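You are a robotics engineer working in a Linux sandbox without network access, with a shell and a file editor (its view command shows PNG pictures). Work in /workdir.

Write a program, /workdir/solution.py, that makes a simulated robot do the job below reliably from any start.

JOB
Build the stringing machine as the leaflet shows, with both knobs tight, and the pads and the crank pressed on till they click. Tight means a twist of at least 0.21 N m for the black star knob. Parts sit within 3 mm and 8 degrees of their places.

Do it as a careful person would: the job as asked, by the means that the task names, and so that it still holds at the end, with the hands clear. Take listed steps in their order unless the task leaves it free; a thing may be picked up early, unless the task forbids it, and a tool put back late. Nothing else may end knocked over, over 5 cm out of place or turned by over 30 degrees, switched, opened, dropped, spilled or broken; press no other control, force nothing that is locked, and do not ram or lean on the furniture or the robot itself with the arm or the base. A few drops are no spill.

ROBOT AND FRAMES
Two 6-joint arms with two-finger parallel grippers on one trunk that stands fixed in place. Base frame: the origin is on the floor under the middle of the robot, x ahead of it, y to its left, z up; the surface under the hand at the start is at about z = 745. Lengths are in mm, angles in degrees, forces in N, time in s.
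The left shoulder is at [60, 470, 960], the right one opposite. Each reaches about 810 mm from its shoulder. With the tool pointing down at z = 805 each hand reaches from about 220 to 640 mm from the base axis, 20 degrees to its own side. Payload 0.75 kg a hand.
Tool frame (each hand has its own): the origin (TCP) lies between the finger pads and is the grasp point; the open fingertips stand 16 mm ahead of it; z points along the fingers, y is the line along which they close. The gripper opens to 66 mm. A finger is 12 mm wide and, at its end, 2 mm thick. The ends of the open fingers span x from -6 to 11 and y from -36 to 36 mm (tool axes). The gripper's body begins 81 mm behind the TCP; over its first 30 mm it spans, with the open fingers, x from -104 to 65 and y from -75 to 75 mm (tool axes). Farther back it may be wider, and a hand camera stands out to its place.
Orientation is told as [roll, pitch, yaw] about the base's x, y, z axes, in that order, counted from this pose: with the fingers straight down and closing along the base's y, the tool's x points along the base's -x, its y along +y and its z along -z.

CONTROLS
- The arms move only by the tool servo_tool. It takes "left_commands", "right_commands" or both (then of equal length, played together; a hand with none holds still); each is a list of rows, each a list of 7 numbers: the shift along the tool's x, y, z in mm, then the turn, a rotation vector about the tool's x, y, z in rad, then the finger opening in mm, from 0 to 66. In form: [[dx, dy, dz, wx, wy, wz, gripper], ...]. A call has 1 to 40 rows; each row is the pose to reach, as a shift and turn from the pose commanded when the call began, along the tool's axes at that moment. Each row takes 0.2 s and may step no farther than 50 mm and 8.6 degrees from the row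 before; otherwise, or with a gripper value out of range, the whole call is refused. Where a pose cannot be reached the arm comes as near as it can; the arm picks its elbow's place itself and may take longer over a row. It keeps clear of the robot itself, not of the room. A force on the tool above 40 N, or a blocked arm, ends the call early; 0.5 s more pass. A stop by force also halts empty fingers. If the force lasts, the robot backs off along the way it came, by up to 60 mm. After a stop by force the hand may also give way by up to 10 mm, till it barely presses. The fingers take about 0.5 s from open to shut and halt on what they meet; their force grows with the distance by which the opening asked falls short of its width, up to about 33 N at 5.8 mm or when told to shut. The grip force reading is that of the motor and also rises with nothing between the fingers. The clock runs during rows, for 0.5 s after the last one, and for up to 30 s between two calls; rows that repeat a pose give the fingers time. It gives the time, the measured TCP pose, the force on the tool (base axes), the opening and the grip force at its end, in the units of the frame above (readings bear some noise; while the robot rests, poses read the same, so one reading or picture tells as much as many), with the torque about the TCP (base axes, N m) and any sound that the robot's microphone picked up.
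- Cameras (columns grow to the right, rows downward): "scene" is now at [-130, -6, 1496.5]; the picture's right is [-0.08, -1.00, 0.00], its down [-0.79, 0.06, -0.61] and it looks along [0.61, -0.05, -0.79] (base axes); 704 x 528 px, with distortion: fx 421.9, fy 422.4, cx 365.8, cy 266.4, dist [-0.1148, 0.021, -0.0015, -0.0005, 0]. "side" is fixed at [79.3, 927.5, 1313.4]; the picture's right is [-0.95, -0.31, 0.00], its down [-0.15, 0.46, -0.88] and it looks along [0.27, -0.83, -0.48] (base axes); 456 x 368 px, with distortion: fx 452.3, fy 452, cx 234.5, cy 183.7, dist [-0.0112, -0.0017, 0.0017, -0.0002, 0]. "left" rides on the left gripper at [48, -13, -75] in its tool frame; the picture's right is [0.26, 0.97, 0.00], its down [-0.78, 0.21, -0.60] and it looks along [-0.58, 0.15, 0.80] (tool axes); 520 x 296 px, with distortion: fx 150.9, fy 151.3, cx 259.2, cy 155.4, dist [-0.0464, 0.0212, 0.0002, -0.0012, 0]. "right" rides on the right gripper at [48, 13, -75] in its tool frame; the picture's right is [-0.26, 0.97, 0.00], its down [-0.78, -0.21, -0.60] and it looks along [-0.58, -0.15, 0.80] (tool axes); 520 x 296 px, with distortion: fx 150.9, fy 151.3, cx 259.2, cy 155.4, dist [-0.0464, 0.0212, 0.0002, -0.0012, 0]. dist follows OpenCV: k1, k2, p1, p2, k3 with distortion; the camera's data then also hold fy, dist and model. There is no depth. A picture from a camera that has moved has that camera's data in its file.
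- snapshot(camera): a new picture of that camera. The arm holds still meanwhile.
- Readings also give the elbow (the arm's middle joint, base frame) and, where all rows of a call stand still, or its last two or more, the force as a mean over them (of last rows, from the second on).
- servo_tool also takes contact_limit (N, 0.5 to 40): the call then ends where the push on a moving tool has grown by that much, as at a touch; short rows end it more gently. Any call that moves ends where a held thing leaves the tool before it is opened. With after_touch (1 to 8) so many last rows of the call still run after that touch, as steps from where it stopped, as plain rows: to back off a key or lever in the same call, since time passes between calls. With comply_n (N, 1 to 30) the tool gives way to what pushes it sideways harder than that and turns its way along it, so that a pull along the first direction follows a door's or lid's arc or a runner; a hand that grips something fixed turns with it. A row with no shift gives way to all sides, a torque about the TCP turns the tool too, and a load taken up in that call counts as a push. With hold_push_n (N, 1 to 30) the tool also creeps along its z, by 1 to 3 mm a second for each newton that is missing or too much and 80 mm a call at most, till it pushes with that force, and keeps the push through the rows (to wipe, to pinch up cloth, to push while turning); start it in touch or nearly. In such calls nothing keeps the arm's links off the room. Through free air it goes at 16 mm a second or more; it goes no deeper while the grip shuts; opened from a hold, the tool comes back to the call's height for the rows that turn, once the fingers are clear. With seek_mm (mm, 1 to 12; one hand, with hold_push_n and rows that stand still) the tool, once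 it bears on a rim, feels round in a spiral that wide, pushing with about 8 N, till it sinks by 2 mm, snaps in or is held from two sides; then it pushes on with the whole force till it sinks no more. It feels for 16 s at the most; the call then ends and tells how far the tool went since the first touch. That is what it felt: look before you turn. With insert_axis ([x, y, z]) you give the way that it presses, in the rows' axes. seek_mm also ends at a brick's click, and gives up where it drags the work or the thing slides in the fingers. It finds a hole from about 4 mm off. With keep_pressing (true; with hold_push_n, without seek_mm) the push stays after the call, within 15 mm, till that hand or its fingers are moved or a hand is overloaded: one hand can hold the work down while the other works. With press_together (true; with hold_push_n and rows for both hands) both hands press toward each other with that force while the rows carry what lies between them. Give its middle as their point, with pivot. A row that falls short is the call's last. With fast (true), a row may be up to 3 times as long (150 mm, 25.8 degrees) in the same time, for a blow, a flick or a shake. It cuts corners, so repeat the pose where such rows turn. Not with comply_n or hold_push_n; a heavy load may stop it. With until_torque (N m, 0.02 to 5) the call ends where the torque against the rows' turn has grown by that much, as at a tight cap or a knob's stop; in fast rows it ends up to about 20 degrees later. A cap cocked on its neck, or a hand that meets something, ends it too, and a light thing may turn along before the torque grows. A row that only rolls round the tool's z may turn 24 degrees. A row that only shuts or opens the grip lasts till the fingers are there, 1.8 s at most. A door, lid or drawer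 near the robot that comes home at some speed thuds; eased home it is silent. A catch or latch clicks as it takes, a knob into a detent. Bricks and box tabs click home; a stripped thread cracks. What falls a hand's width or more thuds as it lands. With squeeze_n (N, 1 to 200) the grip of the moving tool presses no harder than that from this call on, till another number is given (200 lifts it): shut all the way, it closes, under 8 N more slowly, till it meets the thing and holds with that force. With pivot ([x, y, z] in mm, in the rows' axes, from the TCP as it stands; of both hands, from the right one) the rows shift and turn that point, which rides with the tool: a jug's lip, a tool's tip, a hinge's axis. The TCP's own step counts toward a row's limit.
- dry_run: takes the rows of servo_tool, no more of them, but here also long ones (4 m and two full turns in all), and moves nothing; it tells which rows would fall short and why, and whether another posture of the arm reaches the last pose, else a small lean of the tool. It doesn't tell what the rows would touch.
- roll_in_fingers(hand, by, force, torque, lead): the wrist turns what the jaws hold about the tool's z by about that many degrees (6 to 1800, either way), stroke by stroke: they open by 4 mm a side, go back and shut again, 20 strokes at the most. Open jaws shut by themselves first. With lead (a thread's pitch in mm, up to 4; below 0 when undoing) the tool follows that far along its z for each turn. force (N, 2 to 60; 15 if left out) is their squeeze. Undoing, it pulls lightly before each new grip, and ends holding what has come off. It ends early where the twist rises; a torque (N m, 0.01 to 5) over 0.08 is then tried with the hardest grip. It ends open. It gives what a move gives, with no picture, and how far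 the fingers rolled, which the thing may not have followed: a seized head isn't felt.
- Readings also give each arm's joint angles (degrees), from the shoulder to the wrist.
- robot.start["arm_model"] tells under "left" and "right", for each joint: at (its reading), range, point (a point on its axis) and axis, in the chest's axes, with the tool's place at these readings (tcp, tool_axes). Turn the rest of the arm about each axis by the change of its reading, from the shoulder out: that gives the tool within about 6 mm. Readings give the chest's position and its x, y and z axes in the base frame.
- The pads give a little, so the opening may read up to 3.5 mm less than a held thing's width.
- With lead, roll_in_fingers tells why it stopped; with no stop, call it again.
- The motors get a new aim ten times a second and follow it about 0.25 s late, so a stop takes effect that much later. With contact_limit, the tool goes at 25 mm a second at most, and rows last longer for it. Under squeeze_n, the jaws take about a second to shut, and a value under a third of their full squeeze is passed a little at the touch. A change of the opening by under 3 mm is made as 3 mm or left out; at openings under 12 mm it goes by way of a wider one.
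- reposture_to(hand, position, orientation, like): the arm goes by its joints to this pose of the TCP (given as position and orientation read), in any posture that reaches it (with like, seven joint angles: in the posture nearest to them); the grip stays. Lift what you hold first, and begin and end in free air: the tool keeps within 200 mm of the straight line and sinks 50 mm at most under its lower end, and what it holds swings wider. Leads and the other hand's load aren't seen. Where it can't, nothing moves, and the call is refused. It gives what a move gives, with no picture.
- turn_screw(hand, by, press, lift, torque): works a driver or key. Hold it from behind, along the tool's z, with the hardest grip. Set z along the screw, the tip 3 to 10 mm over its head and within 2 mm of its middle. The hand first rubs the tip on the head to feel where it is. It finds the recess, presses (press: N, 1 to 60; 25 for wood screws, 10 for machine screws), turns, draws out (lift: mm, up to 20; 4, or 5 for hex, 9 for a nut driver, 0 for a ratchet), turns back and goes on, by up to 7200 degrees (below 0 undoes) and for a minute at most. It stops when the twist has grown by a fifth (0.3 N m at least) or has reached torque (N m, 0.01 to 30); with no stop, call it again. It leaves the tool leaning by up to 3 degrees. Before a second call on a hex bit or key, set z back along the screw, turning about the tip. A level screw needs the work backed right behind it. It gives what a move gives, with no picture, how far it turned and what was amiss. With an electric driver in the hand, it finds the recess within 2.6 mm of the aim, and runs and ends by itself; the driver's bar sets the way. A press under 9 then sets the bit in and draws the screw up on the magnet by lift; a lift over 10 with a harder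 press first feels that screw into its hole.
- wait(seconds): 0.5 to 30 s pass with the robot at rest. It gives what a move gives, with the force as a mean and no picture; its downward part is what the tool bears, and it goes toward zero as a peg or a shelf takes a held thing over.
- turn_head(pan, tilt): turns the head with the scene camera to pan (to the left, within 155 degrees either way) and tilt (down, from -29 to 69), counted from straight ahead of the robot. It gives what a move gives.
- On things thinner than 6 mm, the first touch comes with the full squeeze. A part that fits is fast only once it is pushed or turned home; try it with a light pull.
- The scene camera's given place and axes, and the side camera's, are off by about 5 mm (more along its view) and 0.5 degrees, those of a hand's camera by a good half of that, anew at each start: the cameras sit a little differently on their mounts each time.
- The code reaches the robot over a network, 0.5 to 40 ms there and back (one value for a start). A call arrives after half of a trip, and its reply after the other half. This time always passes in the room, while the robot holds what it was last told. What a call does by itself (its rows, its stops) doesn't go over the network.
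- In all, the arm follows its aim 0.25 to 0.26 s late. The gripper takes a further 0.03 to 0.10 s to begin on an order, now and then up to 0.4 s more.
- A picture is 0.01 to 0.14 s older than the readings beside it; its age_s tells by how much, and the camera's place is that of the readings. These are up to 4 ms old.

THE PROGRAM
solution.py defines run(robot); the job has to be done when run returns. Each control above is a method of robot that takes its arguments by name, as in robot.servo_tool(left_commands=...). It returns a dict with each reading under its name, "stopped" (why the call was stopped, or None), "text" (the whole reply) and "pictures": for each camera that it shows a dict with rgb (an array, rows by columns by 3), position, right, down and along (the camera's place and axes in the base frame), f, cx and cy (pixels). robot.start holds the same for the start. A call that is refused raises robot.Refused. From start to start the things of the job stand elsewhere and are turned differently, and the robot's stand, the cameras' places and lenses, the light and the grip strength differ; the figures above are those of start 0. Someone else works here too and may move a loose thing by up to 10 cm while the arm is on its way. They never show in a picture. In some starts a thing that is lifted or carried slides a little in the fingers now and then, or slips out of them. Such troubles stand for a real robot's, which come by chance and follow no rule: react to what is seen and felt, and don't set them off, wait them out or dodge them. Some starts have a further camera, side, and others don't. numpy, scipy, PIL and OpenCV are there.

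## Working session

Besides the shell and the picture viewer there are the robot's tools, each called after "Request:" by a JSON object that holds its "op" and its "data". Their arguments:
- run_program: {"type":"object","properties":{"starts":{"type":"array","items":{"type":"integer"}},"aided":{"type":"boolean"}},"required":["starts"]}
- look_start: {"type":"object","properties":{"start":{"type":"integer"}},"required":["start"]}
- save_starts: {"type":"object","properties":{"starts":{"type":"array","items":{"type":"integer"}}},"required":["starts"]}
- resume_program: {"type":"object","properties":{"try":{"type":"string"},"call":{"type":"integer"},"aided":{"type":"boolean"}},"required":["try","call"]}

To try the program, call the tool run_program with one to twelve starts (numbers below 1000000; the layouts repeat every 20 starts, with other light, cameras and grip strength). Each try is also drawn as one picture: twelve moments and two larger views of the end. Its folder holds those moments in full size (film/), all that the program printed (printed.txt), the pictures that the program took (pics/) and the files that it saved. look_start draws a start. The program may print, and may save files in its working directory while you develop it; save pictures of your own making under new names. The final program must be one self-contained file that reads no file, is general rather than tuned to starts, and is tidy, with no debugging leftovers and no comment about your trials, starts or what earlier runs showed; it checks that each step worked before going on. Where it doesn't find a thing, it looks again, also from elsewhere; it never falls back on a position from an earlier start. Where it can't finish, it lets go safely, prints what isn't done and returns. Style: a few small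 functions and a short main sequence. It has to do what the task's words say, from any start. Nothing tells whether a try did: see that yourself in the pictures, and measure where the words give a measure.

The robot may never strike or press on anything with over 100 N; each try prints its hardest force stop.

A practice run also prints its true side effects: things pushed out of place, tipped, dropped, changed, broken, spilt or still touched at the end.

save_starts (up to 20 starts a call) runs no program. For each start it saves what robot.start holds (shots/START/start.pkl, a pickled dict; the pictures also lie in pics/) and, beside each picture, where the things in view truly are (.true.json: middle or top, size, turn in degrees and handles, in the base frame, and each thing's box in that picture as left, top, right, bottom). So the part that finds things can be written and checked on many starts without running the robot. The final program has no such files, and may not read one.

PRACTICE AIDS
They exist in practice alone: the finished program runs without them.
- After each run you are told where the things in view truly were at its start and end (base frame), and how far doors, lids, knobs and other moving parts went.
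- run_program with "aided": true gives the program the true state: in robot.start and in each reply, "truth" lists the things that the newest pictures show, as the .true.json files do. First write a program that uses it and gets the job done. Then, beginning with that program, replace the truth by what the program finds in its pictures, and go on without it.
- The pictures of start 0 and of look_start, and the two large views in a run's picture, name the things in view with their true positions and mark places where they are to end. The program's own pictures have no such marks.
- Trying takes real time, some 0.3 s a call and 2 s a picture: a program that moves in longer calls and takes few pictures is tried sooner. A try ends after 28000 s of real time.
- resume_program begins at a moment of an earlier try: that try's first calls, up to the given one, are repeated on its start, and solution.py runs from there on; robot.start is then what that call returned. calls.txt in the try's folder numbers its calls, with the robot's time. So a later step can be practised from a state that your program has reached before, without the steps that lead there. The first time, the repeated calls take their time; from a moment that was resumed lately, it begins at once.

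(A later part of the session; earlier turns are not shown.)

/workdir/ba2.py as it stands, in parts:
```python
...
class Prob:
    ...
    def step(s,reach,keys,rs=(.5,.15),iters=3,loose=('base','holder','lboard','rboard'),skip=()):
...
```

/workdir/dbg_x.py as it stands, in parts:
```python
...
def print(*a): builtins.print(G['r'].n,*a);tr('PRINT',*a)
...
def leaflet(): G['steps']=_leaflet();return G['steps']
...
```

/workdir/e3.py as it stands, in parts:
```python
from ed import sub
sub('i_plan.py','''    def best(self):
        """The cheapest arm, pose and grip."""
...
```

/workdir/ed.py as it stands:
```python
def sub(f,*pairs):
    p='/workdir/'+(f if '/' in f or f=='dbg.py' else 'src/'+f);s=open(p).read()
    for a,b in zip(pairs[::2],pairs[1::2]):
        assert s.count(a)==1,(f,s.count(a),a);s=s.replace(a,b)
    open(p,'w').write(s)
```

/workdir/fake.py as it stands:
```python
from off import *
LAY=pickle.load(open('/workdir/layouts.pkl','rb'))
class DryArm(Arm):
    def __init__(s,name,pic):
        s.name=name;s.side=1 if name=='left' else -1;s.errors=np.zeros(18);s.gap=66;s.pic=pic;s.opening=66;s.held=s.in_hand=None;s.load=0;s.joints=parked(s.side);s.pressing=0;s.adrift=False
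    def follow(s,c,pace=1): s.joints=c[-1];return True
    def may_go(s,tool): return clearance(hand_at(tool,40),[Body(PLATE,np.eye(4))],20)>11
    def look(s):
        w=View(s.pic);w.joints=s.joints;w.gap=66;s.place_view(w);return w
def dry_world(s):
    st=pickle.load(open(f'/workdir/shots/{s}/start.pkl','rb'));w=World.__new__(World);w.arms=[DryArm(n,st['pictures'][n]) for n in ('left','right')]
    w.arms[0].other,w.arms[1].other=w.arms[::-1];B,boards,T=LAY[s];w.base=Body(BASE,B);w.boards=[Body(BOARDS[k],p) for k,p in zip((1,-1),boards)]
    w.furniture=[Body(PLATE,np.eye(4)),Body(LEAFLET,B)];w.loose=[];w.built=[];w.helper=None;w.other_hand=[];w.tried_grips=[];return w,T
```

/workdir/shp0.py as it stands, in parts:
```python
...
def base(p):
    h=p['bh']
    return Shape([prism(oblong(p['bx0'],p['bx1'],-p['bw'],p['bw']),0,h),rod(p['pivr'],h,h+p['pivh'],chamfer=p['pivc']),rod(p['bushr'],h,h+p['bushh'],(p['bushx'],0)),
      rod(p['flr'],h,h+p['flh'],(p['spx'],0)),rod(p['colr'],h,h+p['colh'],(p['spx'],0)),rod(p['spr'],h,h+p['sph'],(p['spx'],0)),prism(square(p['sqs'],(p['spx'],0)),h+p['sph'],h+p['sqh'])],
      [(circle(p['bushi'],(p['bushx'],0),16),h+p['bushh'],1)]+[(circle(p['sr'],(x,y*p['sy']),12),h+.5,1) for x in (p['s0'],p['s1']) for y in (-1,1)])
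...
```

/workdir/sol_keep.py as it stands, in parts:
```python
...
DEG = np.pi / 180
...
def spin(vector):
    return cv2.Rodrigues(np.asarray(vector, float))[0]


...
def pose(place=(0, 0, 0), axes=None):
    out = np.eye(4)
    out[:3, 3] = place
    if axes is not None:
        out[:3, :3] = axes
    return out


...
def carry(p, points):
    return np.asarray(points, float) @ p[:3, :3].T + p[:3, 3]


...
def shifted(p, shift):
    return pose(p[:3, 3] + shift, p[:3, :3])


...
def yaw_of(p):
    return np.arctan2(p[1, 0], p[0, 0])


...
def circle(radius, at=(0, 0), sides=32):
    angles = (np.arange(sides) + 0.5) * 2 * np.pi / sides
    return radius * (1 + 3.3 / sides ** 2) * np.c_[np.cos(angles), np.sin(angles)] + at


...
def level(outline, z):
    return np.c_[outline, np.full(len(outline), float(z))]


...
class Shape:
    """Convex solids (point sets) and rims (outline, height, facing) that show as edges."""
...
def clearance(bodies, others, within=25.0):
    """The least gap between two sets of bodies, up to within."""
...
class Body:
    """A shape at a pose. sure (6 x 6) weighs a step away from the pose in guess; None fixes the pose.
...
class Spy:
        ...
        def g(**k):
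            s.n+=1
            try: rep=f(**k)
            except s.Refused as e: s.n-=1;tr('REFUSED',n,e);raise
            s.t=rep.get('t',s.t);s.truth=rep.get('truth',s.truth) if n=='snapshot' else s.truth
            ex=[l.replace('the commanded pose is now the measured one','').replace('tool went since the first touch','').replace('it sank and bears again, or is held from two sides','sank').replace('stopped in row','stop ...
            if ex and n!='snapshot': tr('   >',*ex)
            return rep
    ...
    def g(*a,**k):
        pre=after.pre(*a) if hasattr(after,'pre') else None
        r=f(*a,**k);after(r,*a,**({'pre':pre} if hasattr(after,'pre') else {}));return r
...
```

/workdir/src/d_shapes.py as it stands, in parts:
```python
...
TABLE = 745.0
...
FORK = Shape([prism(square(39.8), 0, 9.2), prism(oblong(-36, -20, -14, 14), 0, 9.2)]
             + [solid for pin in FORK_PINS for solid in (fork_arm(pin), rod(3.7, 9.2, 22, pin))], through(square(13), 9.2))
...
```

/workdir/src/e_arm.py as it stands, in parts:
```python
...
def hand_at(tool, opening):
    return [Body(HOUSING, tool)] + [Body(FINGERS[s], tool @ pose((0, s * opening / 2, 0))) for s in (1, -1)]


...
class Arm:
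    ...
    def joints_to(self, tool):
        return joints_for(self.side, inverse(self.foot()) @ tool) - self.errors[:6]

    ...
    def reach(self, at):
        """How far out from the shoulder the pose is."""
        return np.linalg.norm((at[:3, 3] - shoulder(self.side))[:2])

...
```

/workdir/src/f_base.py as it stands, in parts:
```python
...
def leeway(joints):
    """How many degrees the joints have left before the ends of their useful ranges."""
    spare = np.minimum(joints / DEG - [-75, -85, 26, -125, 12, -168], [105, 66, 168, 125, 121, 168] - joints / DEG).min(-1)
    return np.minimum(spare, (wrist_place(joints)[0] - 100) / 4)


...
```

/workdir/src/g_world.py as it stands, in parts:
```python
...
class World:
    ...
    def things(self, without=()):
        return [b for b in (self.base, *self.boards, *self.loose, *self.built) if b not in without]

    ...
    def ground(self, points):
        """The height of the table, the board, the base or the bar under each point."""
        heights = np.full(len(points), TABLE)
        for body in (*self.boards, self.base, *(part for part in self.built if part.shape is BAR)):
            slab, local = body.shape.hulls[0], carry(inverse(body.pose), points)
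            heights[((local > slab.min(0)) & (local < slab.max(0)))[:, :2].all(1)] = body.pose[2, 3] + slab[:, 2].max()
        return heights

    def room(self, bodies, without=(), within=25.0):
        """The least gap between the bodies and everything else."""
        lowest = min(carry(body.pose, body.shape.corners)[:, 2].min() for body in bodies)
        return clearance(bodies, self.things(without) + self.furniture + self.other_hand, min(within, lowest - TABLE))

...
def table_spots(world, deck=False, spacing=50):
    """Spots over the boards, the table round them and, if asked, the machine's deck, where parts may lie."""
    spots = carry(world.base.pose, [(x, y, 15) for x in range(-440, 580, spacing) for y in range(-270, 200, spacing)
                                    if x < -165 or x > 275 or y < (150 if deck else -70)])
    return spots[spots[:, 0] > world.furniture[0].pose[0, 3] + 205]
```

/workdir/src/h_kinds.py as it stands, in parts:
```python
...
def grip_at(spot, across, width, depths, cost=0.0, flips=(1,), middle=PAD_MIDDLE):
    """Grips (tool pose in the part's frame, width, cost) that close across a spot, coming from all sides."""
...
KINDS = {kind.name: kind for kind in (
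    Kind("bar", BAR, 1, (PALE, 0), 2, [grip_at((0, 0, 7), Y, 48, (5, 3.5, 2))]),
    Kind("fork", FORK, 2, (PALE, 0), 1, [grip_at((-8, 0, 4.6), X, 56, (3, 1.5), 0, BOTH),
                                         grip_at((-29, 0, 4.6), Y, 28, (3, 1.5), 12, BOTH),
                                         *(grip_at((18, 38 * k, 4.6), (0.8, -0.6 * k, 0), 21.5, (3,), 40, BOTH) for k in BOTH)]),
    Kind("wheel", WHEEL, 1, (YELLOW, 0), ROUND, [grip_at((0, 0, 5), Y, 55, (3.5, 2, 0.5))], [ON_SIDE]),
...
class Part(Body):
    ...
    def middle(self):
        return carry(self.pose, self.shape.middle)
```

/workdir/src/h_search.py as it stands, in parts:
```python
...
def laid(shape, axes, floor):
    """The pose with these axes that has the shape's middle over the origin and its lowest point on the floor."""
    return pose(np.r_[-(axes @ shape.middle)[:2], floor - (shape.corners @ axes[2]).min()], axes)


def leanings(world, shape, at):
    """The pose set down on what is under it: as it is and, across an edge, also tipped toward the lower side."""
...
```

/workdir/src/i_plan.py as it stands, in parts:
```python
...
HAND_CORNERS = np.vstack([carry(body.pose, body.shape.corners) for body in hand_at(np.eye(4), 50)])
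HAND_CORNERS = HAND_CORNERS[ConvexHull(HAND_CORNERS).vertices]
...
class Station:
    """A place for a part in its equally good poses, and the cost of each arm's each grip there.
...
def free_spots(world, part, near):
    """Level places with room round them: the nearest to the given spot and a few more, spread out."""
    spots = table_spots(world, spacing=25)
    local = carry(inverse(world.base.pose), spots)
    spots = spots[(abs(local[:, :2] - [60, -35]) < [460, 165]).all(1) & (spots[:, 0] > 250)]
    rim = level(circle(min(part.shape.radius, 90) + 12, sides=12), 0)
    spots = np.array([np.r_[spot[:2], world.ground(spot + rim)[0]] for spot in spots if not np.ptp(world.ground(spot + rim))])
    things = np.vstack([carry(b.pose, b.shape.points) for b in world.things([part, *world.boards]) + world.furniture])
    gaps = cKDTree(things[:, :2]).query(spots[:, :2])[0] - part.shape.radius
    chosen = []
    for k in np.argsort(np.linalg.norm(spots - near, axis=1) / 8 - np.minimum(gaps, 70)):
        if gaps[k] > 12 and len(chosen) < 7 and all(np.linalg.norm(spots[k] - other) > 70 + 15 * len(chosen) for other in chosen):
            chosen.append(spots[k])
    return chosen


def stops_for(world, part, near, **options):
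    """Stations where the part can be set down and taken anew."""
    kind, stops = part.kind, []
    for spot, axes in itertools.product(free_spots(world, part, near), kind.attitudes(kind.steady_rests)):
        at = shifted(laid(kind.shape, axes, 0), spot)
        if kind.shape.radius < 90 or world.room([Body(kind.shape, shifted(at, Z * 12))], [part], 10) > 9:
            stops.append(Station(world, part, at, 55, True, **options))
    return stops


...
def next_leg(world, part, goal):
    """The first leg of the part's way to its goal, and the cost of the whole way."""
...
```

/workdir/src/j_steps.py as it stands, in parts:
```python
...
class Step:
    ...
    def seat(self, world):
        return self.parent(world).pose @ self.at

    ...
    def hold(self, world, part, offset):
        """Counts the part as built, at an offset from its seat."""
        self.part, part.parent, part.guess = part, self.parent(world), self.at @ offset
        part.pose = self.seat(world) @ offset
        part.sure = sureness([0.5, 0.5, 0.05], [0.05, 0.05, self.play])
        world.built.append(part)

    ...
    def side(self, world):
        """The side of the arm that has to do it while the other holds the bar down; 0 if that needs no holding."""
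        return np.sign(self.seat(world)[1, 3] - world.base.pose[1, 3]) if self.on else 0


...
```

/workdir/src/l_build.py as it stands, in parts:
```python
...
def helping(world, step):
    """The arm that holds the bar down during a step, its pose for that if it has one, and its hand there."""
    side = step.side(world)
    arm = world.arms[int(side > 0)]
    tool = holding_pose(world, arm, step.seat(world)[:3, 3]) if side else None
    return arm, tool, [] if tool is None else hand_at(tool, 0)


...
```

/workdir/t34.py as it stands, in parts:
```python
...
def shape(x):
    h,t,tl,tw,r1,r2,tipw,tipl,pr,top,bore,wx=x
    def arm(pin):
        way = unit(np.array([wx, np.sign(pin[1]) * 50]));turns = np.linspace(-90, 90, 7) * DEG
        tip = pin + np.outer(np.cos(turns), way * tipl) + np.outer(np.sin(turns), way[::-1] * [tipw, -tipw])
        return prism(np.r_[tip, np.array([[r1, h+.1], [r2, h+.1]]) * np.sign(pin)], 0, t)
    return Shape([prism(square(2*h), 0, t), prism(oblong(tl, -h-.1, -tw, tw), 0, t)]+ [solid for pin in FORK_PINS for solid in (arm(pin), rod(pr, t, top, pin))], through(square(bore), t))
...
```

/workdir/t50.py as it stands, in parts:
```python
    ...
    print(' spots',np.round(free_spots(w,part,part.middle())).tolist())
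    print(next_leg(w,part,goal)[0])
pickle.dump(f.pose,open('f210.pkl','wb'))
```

View /workdir/v/a.png

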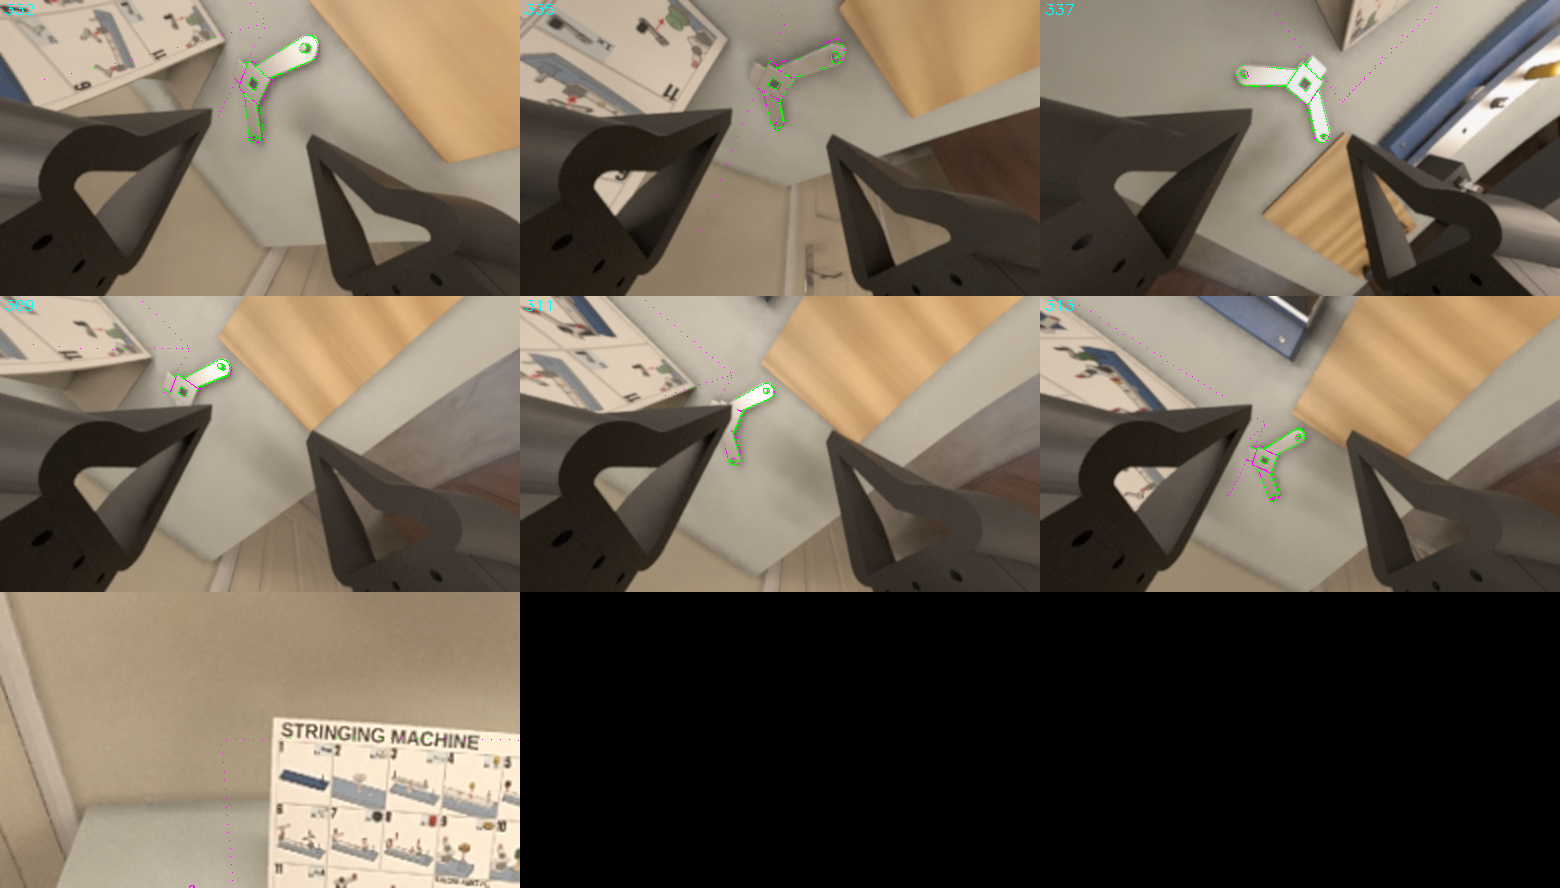

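```bash
cd /workdir && nproc && cat t47.py | head -30; python - <<'EOF'
from fake import *
B,boards,T=LAY[10];print(type(T),[(t[0] if not isinstance(t,dict) else t) for t in T][:3] if isinstance(T,list) else T.keys())
print(T[0] if isinstance(T,list) else '')
for k in KINDS.values(): print(k.name,len(k.grips.poses))
EOF
```

```text
2
from rv import *
from fake import dry_world
import sys
def load_state(fn):
    w,_=dry_world(0);steps=leaflet();w.tried=[]
    d=pickle.load(open(fn,'rb'));w.base=Body(BASE,d['base']);w.boards=[Body(BOARDS[s],p) for s,p in zip((1,-1),d['boards'])];w.furniture=[Body(s,p) for s,p in zip((PLATE,LEAFLET),d['fur'])];w.last_seen=d['last']
    for a,e in zip(w.arms,d['arms']): a.errors=e['errors']
    for n,p,m,e,i in d['loose']: q=Part(KINDS[n],p);q.merit,q.even,q.inspected=m,e,i;w.loose.append(q)
    for s,(f,dn,p) in zip(steps,d['steps']):
        s.fast,s.done=f,dn
        if p: s.hold(w,Part(s.kind,p[0]),inverse(s.at)@p[1]);s.part.pose=p[0]
    return w,steps
new=Station.open_above;hits=[]
def spy(s,arm,tool,op):
    r=new(s,arm,tool,op)
    if not r and all(arm.may_go(backed_off(tool,up)) for up in (0,60)): hits.append(1)
    return r
old=lambda s,arm,tool,op:all(arm.may_go(backed_off(tool,up)) for up in (0,60))
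def plan(w,steps):
    todo=[s for s in steps if not s.part]
    if not todo:
        out=[];bar=steps[1];forks=[s for s in steps if s.kind.name=='fork']
        return [round(min((Station(w,h.part,h.part.pose,40,True,grips=BY_THE_TAIL) for h in forks),key=lambda s:s.costs.min()).best()[2],1)]
    step=todo[0];side=step.side(w);out=[]
    if step.kind.name=='pin': out.append(Station(w,step.locks.part,step.locks.part.pose,40,True,grips=BY_THE_BEAM).best())
    if step.kind.name=='knob': out.append(Station(w,step.locks.part,step.locks.part.pose,40,True,grips=BY_A_PIN).best())
    parts=sorted((p for p in w.loose if p.kind is step.kind),key=lambda p:-side*p.middle()[1])
    if not parts: return out
    goal=Station(w,parts[0],step.seat(w),step.entries[0]+22,False,side,helping(w,step)[2],swings=range(-30,31,10) if step.kind.name=='bar' else (0,))
    c,legs=next_leg(w,parts[0],goal);return out+[step.kind.name,round(float(c),1),len(legs)]
<class 'list'> [{'name': 'white bearing ring', 'centre': [349.0, 379.0, 759.0], 'size': [54.0, 54.0, 12.0], 'yaw': 9.0, 'tilt': 18, 'foot_top_z': [744.0, 774.0], 'box': [375, 124, 403, 148]}, {'name': 'turntable bar', 'centre': [256.0, -141.0, 786.0], 'size': [340.0, 48.0, 82.0], 'yaw': -83.0, 'tilt': 0, 'foot_top_z': [745.0, 827.0], 'box': [176, -19, 254, 8]}, {'name': 'yellow lock pin', 'centre': [241.0, 287.0, 775.0], 'size': [20.0, 20.0, 42.0], 'yaw': 155.0, 'tilt': 0, 'foot_top_z': [754.0, 796.0], 'box': [395, 58, 429, 75]}]
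{'name': 'white bearing ring', 'centre': [349.0, 379.0, 759.0], 'size': [54.0, 54.0, 12.0], 'yaw': 9.0, 'tilt': 18, 'foot_top_z': [744.0, 774.0], 'box': [375, 124, 403, 148]}
bar 45
fork 240
wheel 108
ring 108
tower 72
drum 72
crank 354
knob 144
pin 108
pad 144
holder 0
```

```bash
cd /workdir && cat > t51.py <<'EOF'
from fake import *
import sys
NAMES={'ring':'ring','bar':'bar','pin':'pin','tower':'tower','fork':'fork','wheel':'wheel','drum':'drum','knob':'knob','pad':'pad','crank':'crank'}
def kind_of(t):
    return KINDS[[k for k in NAMES if k in t['name'].split()][0]]
def world_at(s,upto):
    w,T=dry_world(s);w.tried=[];w.last_seen=None;steps=leaflet()
    for t in T:
        k=kind_of(t);axes=spin(Z*t['yaw']*DEG)@(np.eye(3) if t['tilt']<45 or len(k.rests)==1 else k.rests[1])
        p=Part(k,pose(np.array(t['centre'])-axes@k.shape.middle,axes));p.pose=max(leanings(w,k.shape,p.pose)[:3],key=lambda q:-q[2,3]) if 2<t['tilt']<45 else p.pose;p.merit=.7;w.loose.append(p)
    for st in steps[:upto]:
        c=sorted((p for p in w.loose if p.kind is st.kind),key=lambda p:-st.side(w)*p.middle()[1])
        if c: w.loose.remove(c[0])
        st.hold(w,Part(st.kind,np.eye(4)),np.eye(4))
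    return w,steps
if __name__=='__main__':
    w,steps=world_at(10,5);k=KINDS['fork']
    f=max((p for p in w.loose if p.kind is k),key=lambda p:p.middle()[1])
    f.pose=shifted(laid(FORK,spin(Z*100*DEG),TABLE),[659,186,0])
    arm=w.arms[0];G=k.grips;tools=f.pose@G.poses
    lean=np.degrees(np.arccos(-tools[:,2,2]));lowest=(tools[:,2,:3]@HAND_CORNERS.T).min(-1)+tools[:,2,3]-TABLE
    for i in range(len(tools)):
        j=arm.joints_to(tools[i]);j2=arm.joints_to(shifted(tools[i],Z*60))
        if leeway(j)>-3 and lean[i]<72:
            h=hand_at(tools[i],G.widths[i]+12)
            print(i,G.widths[i],G.costs[i],'lean',round(lean[i]),'low',round(lowest[i],1),'leeway',round(float(leeway(j))),round(float(leeway(j2))),'leaflet',round(clearance(h,w.furniture[1:],50)),(j/DEG).round())
EOF
python t51.py
```

```text
32 56.0 0.0 lean 40 low -3.2 leeway 2 8 leaflet -24 [ 35.  64.  50. -41.  43.  70.]
33 56.0 0.7 lean 40 low -2.0 leeway 2 9 leaflet -25 [ 35.  64.  50. -42.  43.  70.]
35 56.0 0.7 lean 30 low -0.9 leeway -3 3 leaflet -32 [ 33.  69.  36. -24.  55.  53.]
70 56.0 0.0 lean 50 low -7.1 leeway 3 10 leaflet -27 [ 37.  63.  59. -64.  38. -87.]
71 56.0 0.7 lean 50 low -6.1 leeway 3 11 leaflet -26 [ 37.  63.  59. -64.  38. -87.]
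72 56.0 0.0 lean 40 low 1.7 leeway 2 9 leaflet -28 [  35.   64.   51.  -42.   43. -109.]
73 56.0 0.7 lean 40 low 2.8 leeway 2 9 leaflet -27 [  35.   64.   52.  -42.   43. -109.]
74 56.0 0.0 lean 30 low 1.5 leeway -2 3 leaflet -33 [  33.   68.   38.  -25.   54. -126.]
75 56.0 0.7 lean 30 low 2.8 leeway -2 4 leaflet -33 [  33.   68.   38.  -25.   54. -126.]
165 21.5 40.0 lean 30 low -2.2 leeway 15 21 leaflet 12 [27. 51. 72.  0. 27. -0.]
166 21.5 40.0 lean 20 low -1.1 leeway 9 15 leaflet -2 [27. 57. 58.  0. 45. -0.]
167 21.5 40.0 lean 10 low 0.2 leeway 0 4 leaflet -14 [27. 66. 36.  0. 67. -0.]
```

```bash
cd /workdir && cat > t52.py <<'EOF'
from t51 import *
which=[int(a) for a in sys.argv[1].split(',')];N=int(sys.argv[2]);part_of=int(sys.argv[3])
REAL=Shape([np.array([[x,y,z] for x in (-135,285) for y,z in ((195,0),(265,290),(380,0))])],spacing=12)
res=[]
for s in range(part_of,20,2):
  for n in which:
    rng=np.random.default_rng(s*100+n)
    for rep in range(N+1):
        w,steps=world_at(s,n);step=steps[n];side=step.side(w)
        c=sorted((p for p in w.loose if p.kind is step.kind),key=lambda p:-side*p.middle()[1])
        if not c: continue
        p=c[0];m=p.middle();ok=rep==0
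        for _ in range(0 if ok else 200):
            a=rng.uniform(0,2*np.pi);spot=m*[1,1,0]+rng.uniform(50,100)*np.array([np.cos(a),np.sin(a),0])
            axes=spin(Z*(yaw_of(p.pose)+rng.uniform(-.2,.2)))
            at=shifted(laid(p.shape,axes,0),spot);g=w.ground(carry(at,p.shape.points))
            at=shifted(at,Z*g.max());b=[Body(p.shape,shifted(at,Z*.5))]
            if np.ptp(g)==0 and g[0]<770 and clearance(b,[q for q in w.things([p,*w.boards])]+[w.furniture[0],Body(REAL,w.base.pose)],12)>10: p.pose=at;ok=True;break
        if not ok: continue
        t=time.time()
        goal=Station(w,p,step.seat(w),step.entries[0]+22,False,side,helping(w,step)[2],swings=range(-30,31,10) if step.kind.name=='bar' else (0,))
        cost,legs=next_leg(w,p,goal);res.append((rep>0,cost))
        print(s,n,rep,p.middle().round(),round(yaw_of(p.pose)/DEG),'reach',round(min(a.reach(pose(p.middle())) for a in w.arms)),'cost',round(float(cost),1),[(l[2],round(p.kind.grips.widths[l[3]]),round(p.kind.grips.costs[l[3]],1)) for l in legs],round(time.time()-t,1),flush=True)
print('fail',sum(np.isinf(c) for m,c in res if m),'of',sum(m for m,c in res))
EOF
export OMP_NUM_THREADS=1 OPENBLAS_NUM_THREADS=1; time (python t52.py 1,5,6 3 0 > o1.txt & python t52.py 1,5,6 3 1 > o2.txt; wait); cat o1.txt o2.txt | awk '$3==0' | cut -c1-120; echo; grep -h "inf\|fail" o1.txt o2.txt
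```

```text
0 1 0 [269. -31. 786.] 95 reach 486 cost 15.1 [(0, 48, np.float64(0.0))] 0.3
0 5 0 [558. 400. 765.] 74 reach 503 cost 0.9 [(0, 56, np.float64(0.0))] 0.4
0 6 0 [ 564. -386.  765.] -140 reach 511 cost 1.3 [(1, 56, np.float64(0.0))] 0.5
2 1 0 [311. -78. 786.] -81 reach 465 cost 36.4 [(1, 48, np.float64(1.4))] 0.1
2 5 0 [601. 345. 765.] 80 reach 555 cost 2.2 [(0, 56, np.float64(0.7))] 0.4
2 6 0 [ 591. -459.  765.] 177 reach 531 cost 1.8 [(1, 56, np.float64(0.0))] 0.5
4 1 0 [ 442. -166.  786.] 75 reach 488 cost 41.9 [(1, 48, np.float64(1.4))] 0.1
4 5 0 [656. 195. 765.] 178 reach 656 cost 33.6 [(0, 22, np.float64(40.0)), (0, 56, np.float64(0.0))] 0.4
4 6 0 [ 683. -527.  765.] -120 reach 626 cost 15.7 [(1, 56, np.float64(0.0)), (1, 56, np.float64(0.7))] 0.7
6 1 0 [289.  34. 786.] -87 reach 492 cost 21.4 [(0, 48, np.float64(1.4))] 0.1
6 5 0 [587. 309. 765.] 18 reach 551 cost 1.3 [(0, 56, np.float64(0.0))] 0.4
6 6 0 [ 576. -409.  765.] 75 reach 520 cost 0.9 [(1, 56, np.float64(0.0))] 0.5
8 1 0 [268. -10. 786.] -89 reach 505 cost 6.2 [(0, 48, np.float64(0.7))] 0.1
8 5 0 [609. 403. 762.] 149 reach 553 cost 6.4 [(0, 56, np.float64(0.0))] 0.4
8 6 0 [ 521. -298.  765.] 94 reach 492 cost 0.6 [(1, 56, np.float64(0.0))] 0.6
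10 1 0 [ 256. -141.  786.] -83 reach 383 cost 19.9 [(1, 48, np.float64(0.7))] 0.5
10 5 0 [574. 233. 765.] 95 reach 566 cost 2.1 [(0, 56, np.float64(0.0))] 0.3
10 6 0 [ 558. -487.  765.] -100 reach 498 cost 0.9 [(1, 56, np.float64(0.0))] 0.5
12 1 0 [ 314. -144.  786.] -85 reach 413 cost 17.6 [(1, 48, np.float64(1.4))] 0.1
12 5 0 [648. 294. 765.] 61 reach 614 cost 8.7 [(0, 56, np.float64(0.0))] 0.3
12 6 0 [ 598. -522.  765.] -25 reach 541 cost 0.9 [(1, 56, np.float64(0.0))] 0.5
14 1 0 [ 338. -109.  786.] 100 reach 456 cost 8.8 [(1, 48, np.float64(1.4))] 0.1
14 5 0 [626. 330. 765.] -66 reach 583 cost 3.2 [(0, 56, np.float64(0.0))] 0.4
14 6 0 [ 601. -483.  765.] -85 reach 541 cost 1.7 [(1, 56, np.float64(0.0))] 1.0
16 1 0 [246. -67. 786.] -94 reach 444 cost 23.6 [(1, 48, np.float64(0.7))] 0.3
16 5 0 [524. 262. 765.] 118 reach 508 cost 1.0 [(0, 56, np.float64(0.0))] 0.4
16 6 0 [ 557. -522.  765.] -50 reach 500 cost 1.0 [(1, 56, np.float64(0.0))] 0.4
18 1 0 [347.  -5. 786.] 78 reach 546 cost 17.0 [(0, 48, np.float64(1.4))] 0.1
18 5 0 [661. 390. 762.] -137 reach 606 cost 8.3 [(0, 56, np.float64(0.0))] 0.3
18 6 0 [ 541. -445.  765.] -9 reach 482 cost 1.6 [(1, 56, np.float64(0.0))] 0.4
1 1 0 [339.   0. 786.] 106 reach 547 cost 18.3 [(0, 48, np.float64(1.4))] 0.1
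1 5 0 [638. 313. 765.] -84 reach 599 cost 2.4 [(0, 56, np.float64(0.0))] 0.3
1 6 0 [ 597. -343.  765.] -100 reach 552 cost 2.9 [(1, 56, np.float64(0.0))] 0.4
3 1 0 [320.  58. 786.] -111 reach 487 cost 5.1 [(0, 48, np.float64(1.4))] 0.1
3 5 0 [570. 454. 765.] 15 reach 510 cost 0.8 [(0, 56, np.float64(0.0))] 0.5
3 6 0 [ 610. -360.  765.] -131 reach 561 cost 14.5 [(1, 56, np.float64(0.7)), (1, 56, np.float64(0.0))] 0.8
5 1 0 [ 279. -162.  786.] -77 reach 378 cost 4.5 [(1, 48, np.float64(0.0))] 0.1
5 5 0 [567. 290. 765.] 79 reach 538 cost 1.4 [(0, 56, np.float64(0.0))] 0.4
5 6 0 [ 526. -590.  765.] 121 reach 481 cost 0.5 [(1, 56, np.float64(0.0))] 0.6
7 1 0 [330.  -8. 786.] 95 reach 535 cost 8.0 [(0, 48, np.float64(1.4))] 0.1
7 5 0 [565. 354. 765.] -87 reach 518 cost 1.0 [(0, 56, np.float64(0.0))] 0.5
7 6 0 [ 588. -346.  765.] 105 reach 542 cost 2.1 [(1, 56, np.float64(0.7))] 0.6
9 1 0 [345.   8. 786.] -96 reach 543 cost 9.3 [(0, 48, np.float64(1.4))] 0.1
9 5 0 [613. 380. 765.] 51 reach 560 cost 1.4 [(0, 56, np.float64(0.0))] 0.4
9 6 0 [ 569. -302.  765.] -178 reach 536 cost 2.8 [(1, 56, np.float64(0.0))] 0.5
11 1 0 [381.  66. 786.] -105 reach 516 cost 17.0 [(0, 48, np.float64(1.4))] 0.0
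11 5 0 [673. 414. 765.] 120 reach 616 cost 14.3 [(0, 56, np.float64(0.0)), (0, 56, np.float64(0.0))] 0.5
11 6 0 [ 653. -375.  765.] 64 reach 601 cost 5.3 [(1, 56, np.float64(0.0))] 0.4
13 1 0 [239. -32. 786.] 100 reach 473 cost 82.0 [(1, 48, np.float64(1.4))] 0.3
13 5 0 [558. 262. 765.] 110 reach 540 cost 1.5 [(0, 56, np.float64(0.0))] 0.3
13 6 0 [ 560. -502.  765.] -99 reach 501 cost 0.9 [(1, 56, np.float64(0.0))] 0.4
15 1 0 [330.  30. 786.] -92 reach 516 cost 4.5 [(0, 48, np.float64(1.4))] 0.1
15 5 0 [652. 408. 765.] 91 reach 595 cost 5.8 [(0, 56, np.float64(0.0))] 0.4
15 6 0 [ 611. -250.  765.] 66 reach 593 cost 4.4 [(1, 56, np.float64(0.0))] 0.7
17 1 0 [327. -81. 786.] -83 reach 472 cost 39.8 [(1, 48, np.float64(1.4))] 0.1
17 5 0 [646. 380. 764.] -119 reach 593 cost 3.8 [(0, 56, np.float64(0.0))] 0.3
17 6 0 [ 611. -453.  765.] 65 reach 551 cost 1.6 [(1, 56, np.float64(0.7))] 0.4
19 1 0 [ 247. -133.  786.] -92 reach 385 cost 19.0 [(1, 48, np.float64(0.7))] 0.4
19 5 0 [532. 358. 765.] 39 reach 485 cost 1.0 [(0, 56, np.float64(0.0))] 0.3
19 6 0 [ 552. -385.  765.] 69 reach 499 cost 0.4 [(1, 56, np.float64(0.0))] 0.5

0 1 2 [226.  47. 786.] 90 reach 454 cost inf [] 0.2
0 6 1 [ 663. -380.  756.] -133 reach 609 cost inf [] 0.6
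8 5 2 [668. 334. 756.] 160 reach 623 cost inf [] 0.4
8 5 3 [665. 341. 756.] 153 reach 618 cost inf [] 0.5
10 1 1 [ 217. -174.  786.] -90 reach 335 cost inf [] 0.2
10 5 2 [658. 208. 756.] 87 reach 652 cost inf [] 0.3
10 5 3 [666. 246. 756.] 102 reach 646 cost inf [] 0.4
12 1 3 [ 222. -184.  786.] -89 reach 329 cost inf [] 0.1
fail 8 of 87
13 5 1 [655. 245. 756.] 118 reach 636 cost inf [] 0.3
15 1 3 [386. -17. 786.] -90 reach 558 cost inf [] 0.3
15 6 2 [ 674. -195.  756.] 55 reach 673 cost inf [] 0.8
fail 3 of 90
real	0m46.959s
user	1m30.379s
sys	0m0.332s
```

```bash
cd /workdir && cp o1.txt o1_old.txt; cp o2.txt o2_old.txt; python - <<'EOF'
from ed import sub
sub('h_kinds.py','''*(grip_at((18, 38 * k, 4.6), (0.8, -0.6 * k, 0), 21.5, (3,), 40, BOTH) for k in BOTH)]),''',
'''*(grip_at((18, 38 * k, 4.6), (0.8, -0.6 * k, 0), 21.5, (depth,), 70 - 10 * depth, BOTH)
                                           for k in BOTH for depth in (3, 1.5, 0.5, -0.5))]),''')
sub('i_plan.py','''    spots = table_spots(world, spacing=25)
''','''    spots, radius = table_spots(world, spacing=25), min(part.shape.radius, 55)
''','''    rim = level(circle(min(part.shape.radius, 90) + 12, sides=12), 0)
''','''    rim = level(circle(radius + 12, sides=12), 0)
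''','''[0] - part.shape.radius
''','''[0] - radius
''','''        if kind.shape.radius < 90 or world.room([Body(kind.shape, shifted(at, Z * 12))], [part], 10) > 9:
            stops.append''','''        even = not np.ptp(world.ground(carry(at, kind.shape.points)))
        if even and not kind.grips.load and world.room([Body(kind.shape, shifted(at, Z * 12))], [part], 10) > 9:
            stops.append''','''    """Stations where the part can be set down and taken anew."""''','''    """Stations where the part can be set down and taken anew; a heavy one has none."""''')
EOF
export OMP_NUM_THREADS=1 OPENBLAS_NUM_THREADS=1; time (python t52.py 1,5,6 3 0 > o1.txt & python t52.py 1,5,6 3 1 > o2.txt; wait); diff <(cat o1_old.txt o2_old.txt | sed 's/ [0-9.]*$//;s/np.float64//g') <(cat o1.txt o2.txt| sed 's/ [0-9.]*$//;s/np.float64//g') | grep '^[<>]'; echo; grep -h "inf\|fail" o1.txt o2.txt
```

```text
< 0 6 1 [ 663. -380.  756.] -133 reach 609 cost inf []
> 0 6 1 [ 663. -380.  756.] -133 reach 609 cost 17.9 [(1, 56, (0.7)), (1, 56, (0.0))]
< 2 5 1 [694. 326. 756.] 82 reach 650 cost 21.5 [(0, 56, (0.0)), (0, 56, (0.0))]
> 2 5 1 [694. 326. 756.] 82 reach 650 cost 21.6 [(0, 56, (0.0)), (0, 56, (0.0))]
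< 2 5 3 [688. 382. 756.] 76 reach 634 cost 23.0 [(0, 22, (40.0)), (0, 56, (0.0))]
> 2 5 3 [688. 382. 756.] 76 reach 634 cost 22.3 [(0, 22, (40.0)), (0, 56, (0.0))]
< 4 5 0 [656. 195. 765.] 178 reach 656 cost 33.6 [(0, 22, (40.0)), (0, 56, (0.0))]
> 4 5 0 [656. 195. 765.] 178 reach 656 cost 32.9 [(0, 22, (40.0)), (0, 56, (0.0))]
< 8 5 2 [668. 334. 756.] 160 reach 623 cost inf []
< 8 5 3 [665. 341. 756.] 153 reach 618 cost inf []
> 8 5 2 [668. 334. 756.] 160 reach 623 cost 31.9 [(0, 22, (40.0)), (0, 56, (0.0))]
> 8 5 3 [665. 341. 756.] 153 reach 618 cost 22.1 [(0, 28, (12.7)), (0, 56, (0.0))]
< 10 5 2 [658. 208. 756.] 87 reach 652 cost inf []
< 10 5 3 [666. 246. 756.] 102 reach 646 cost inf []
> 10 5 2 [658. 208. 756.] 87 reach 652 cost 23.5 [(0, 22, (40.0)), (0, 56, (0.0))]
> 10 5 3 [666. 246. 756.] 102 reach 646 cost 28.0 [(0, 22, (55.0)), (0, 56, (0.0))]
< 12 5 1 [707. 363. 756.] 57 reach 655 cost 17.3 [(0, 56, (0.0)), (0, 56, (0.0))]
< 12 5 2 [733. 316. 756.] 54 reach 691 cost 25.6 [(0, 56, (0.7)), (0, 56, (0.0))]
< 12 5 3 [661. 241. 756.] 56 reach 644 cost 16.8 [(0, 56, (0.0)), (0, 56, (0.0))]
> 12 5 1 [707. 363. 756.] 57 reach 655 cost 16.5 [(0, 56, (0.0)), (0, 56, (0.0))]
> 12 5 2 [733. 316. 756.] 54 reach 691 cost 24.0 [(0, 56, (0.7)), (0, 56, (0.0))]
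> 12 5 3 [661. 241. 756.] 56 reach 644 cost 16.0 [(0, 56, (0.0)), (0, 56, (0.0))]
< 18 5 3 [714. 432. 756.] -144 reach 655 cost 24.0 [(0, 22, (40.0)), (0, 56, (0.0))]
> 18 5 3 [714. 432. 756.] -144 reach 655 cost 23.7 [(0, 22, (40.0)), (0, 56, (0.0))]
< fail 8 of
> fail 3 of
< 1 6 1 [ 696. -343.  756.] -92 reach 649 cost 22.5 [(1, 22, (40.0)), (1, 56, (0.0))]
> 1 6 1 [ 696. -343.  756.] -92 reach 649 cost 22.4 [(1, 22, (40.0)), (1, 56, (0.0))]
< 1 6 3 [ 695. -347.  756.] -90 reach 647 cost 22.4 [(1, 22, (40.0)), (1, 56, (0.0))]
> 1 6 3 [ 695. -347.  756.] -90 reach 647 cost 22.3 [(1, 22, (40.0)), (1, 56, (0.0))]
< 3 6 0 [ 610. -360.  765.] -131 reach 561 cost 14.5 [(1, 56, (0.7)), (1, 56, (0.0))]
< 3 6 1 [ 673. -436.  756.] -123 reach 614 cost 18.6 [(1, 56, (0.0)), (1, 56, (0.0))]
< 3 6 2 [ 701. -381.  756.] -121 reach 647 cost 25.1 [(1, 56, (0.7)), (1, 56, (0.0))]
> 3 6 0 [ 610. -360.  765.] -131 reach 561 cost 14.7 [(1, 56, (0.7)), (1, 56, (0.0))]
> 3 6 1 [ 673. -436.  756.] -123 reach 614 cost 18.5 [(1, 56, (0.0)), (1, 56, (0.0))]
> 3 6 2 [ 701. -381.  756.] -121 reach 647 cost 24.8 [(1, 56, (0.7)), (1, 56, (0.0))]
< 5 5 3 [659. 260. 756.] 70 reach 634 cost 56.1 [(0, 22, (40.0))]
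> 5 5 3 [659. 260. 756.] 70 reach 634 cost 23.0 [(0, 22, (40.0)), (0, 56, (0.0))]
< 11 5 1 [705. 326. 756.] 120 reach 661 cost 29.7 [(0, 22, (40.0)), (0, 56, (0.0))]
< 11 5 2 [769. 398. 756.] 124 reach 712 cost 37.4 [(0, 22, (40.0)), (0, 56, (0.0))]
> 11 5 1 [705. 326. 756.] 120 reach 661 cost 29.1 [(0, 22, (40.0)), (0, 56, (0.0))]
> 11 5 2 [769. 398. 756.] 124 reach 712 cost 36.4 [(0, 22, (40.0)), (0, 56, (0.0))]
< 13 5 1 [655. 245. 756.] 118 reach 636 cost inf []
> 13 5 1 [655. 245. 756.] 118 reach 636 cost 25.0 [(0, 22, (40.0)), (0, 56, (0.0))]
< 15 5 1 [725. 384. 756.] 97 reach 671 cost 24.1 [(0, 22, (40.0)), (0, 56, (0.0))]
> 15 5 1 [725. 384. 756.] 97 reach 671 cost 24.0 [(0, 22, (40.0)), (0, 56, (0.0))]
< 19 6 2 [ 644. -412.  756.] 61 reach 586 cost 19.5 [(1, 28, (12.7))]
> 19 6 2 [ 644. -412.  756.] 61 reach 586 cost 18.5 [(1, 28, (12.7)), (1, 56, (0.0))]
< fail 3 of
> fail 2 of

0 1 2 [226.  47. 786.] 90 reach 454 cost inf [] 0.2
10 1 1 [ 217. -174.  786.] -90 reach 335 cost inf [] 0.2
12 1 3 [ 222. -184.  786.] -89 reach 329 cost inf [] 0.1
fail 3 of 87
15 1 3 [386. -17. 786.] -90 reach 558 cost inf [] 0.2
15 6 2 [ 674. -195.  756.] 55 reach 673 cost inf [] 0.8
fail 2 of 90
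real	0m48.134s
user	1m33.970s
sys	0m0.374s
```

```bash
cd /workdir && export OMP_NUM_THREADS=1 OPENBLAS_NUM_THREADS=1; sed -i 's/    print(next_leg(w,part,goal)\[0\])/    c,legs=next_leg(w,part,goal);print(c,[(l[2],part.kind.grips.widths[l[3]],part.kind.grips.costs[l[3]],l[1].poses[0][:3,3].round()) for l in legs])/' t50.py; (python t50.py | tail -8 > o1.txt &  cat t48.py; wait); cat o1.txt
```

```text
from rv import *
import re,collections
rows=[]
for d in sorted(glob.glob('runs/0[45]*/')):
    run=d.split('/')[1]
    if int(run[:3])<48 or run[:3]=='057' or not os.path.exists(d+'views.pkl'): continue
    k=pickle.load(open(d+'views.pkl','rb'));V=k['views'];kind=None;cur=[]
    for l in open(d+'trace.txt'):
        m=re.search(r'===== (\w+)',l)
        if m: kind=m.group(1);cur=[]
        if ' take ' in l: cur=[]
        m=re.search(r'^(\d+)/\d+   peck (.*) lean (\d+) .* lv \S+ (\S+)$',l)
        if m: cur.append(int(m.group(1)))
        if (' lower ' in l or 'PRINT' in l) and cur:
            e=[e for e in V if e['n']<cur[0]][-1];t=e['tool']
            le=np.degrees(np.arctan2(t[2,0],-t[2,2]))
            rows.append((kind,int(round(le/10)*10),len(cur),run,e['hand'],t[:2,3].round(),e['pose'][2,2].round(2)));cur=[]
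by=collections.defaultdict(list)
for r in rows:
    if r[0] in('pad','knob'): by[r[0],r[1]].append(r)
for k in sorted(by):
    v=by[k];print(k,v[0][-1],len(v),'mean %.2f'%np.mean([r[2] for r in v]),sorted(collections.Counter(r[2] for r in v).items()),[(r[3],r[4],r[5]) for r in v if r[2]>4])
[ 565.72 -490.09  765.01] reachable grips [  0 137] goal [158   0]
 with room [  0 104] [ inf 0.06]
 spots [[497.0, -414.0, 754.0], [296.0, -266.0, 745.0], [271.0, -166.0, 745.0], [467.0, 285.0, 754.0], [294.0, -16.0, 745.0]]
9.159471791401606 [(1, np.float64(56.0), np.float64(0.0), array([287., -11., 745.])), (0, np.float64(56.0), np.float64(0.0), array([439., 120., 850.]))]
[662.43 181.23 756.  ] reachable grips [7 0] goal [158   0]
 with room [0 0] [inf inf]
 spots [[493.0, 261.0, 754.0], [393.0, 260.0, 754.0], [294.0, 34.0, 745.0], [295.0, -91.0, 745.0], [296.0, -241.0, 745.0], [497.0, -414.0, 754.0]]
inf []
```

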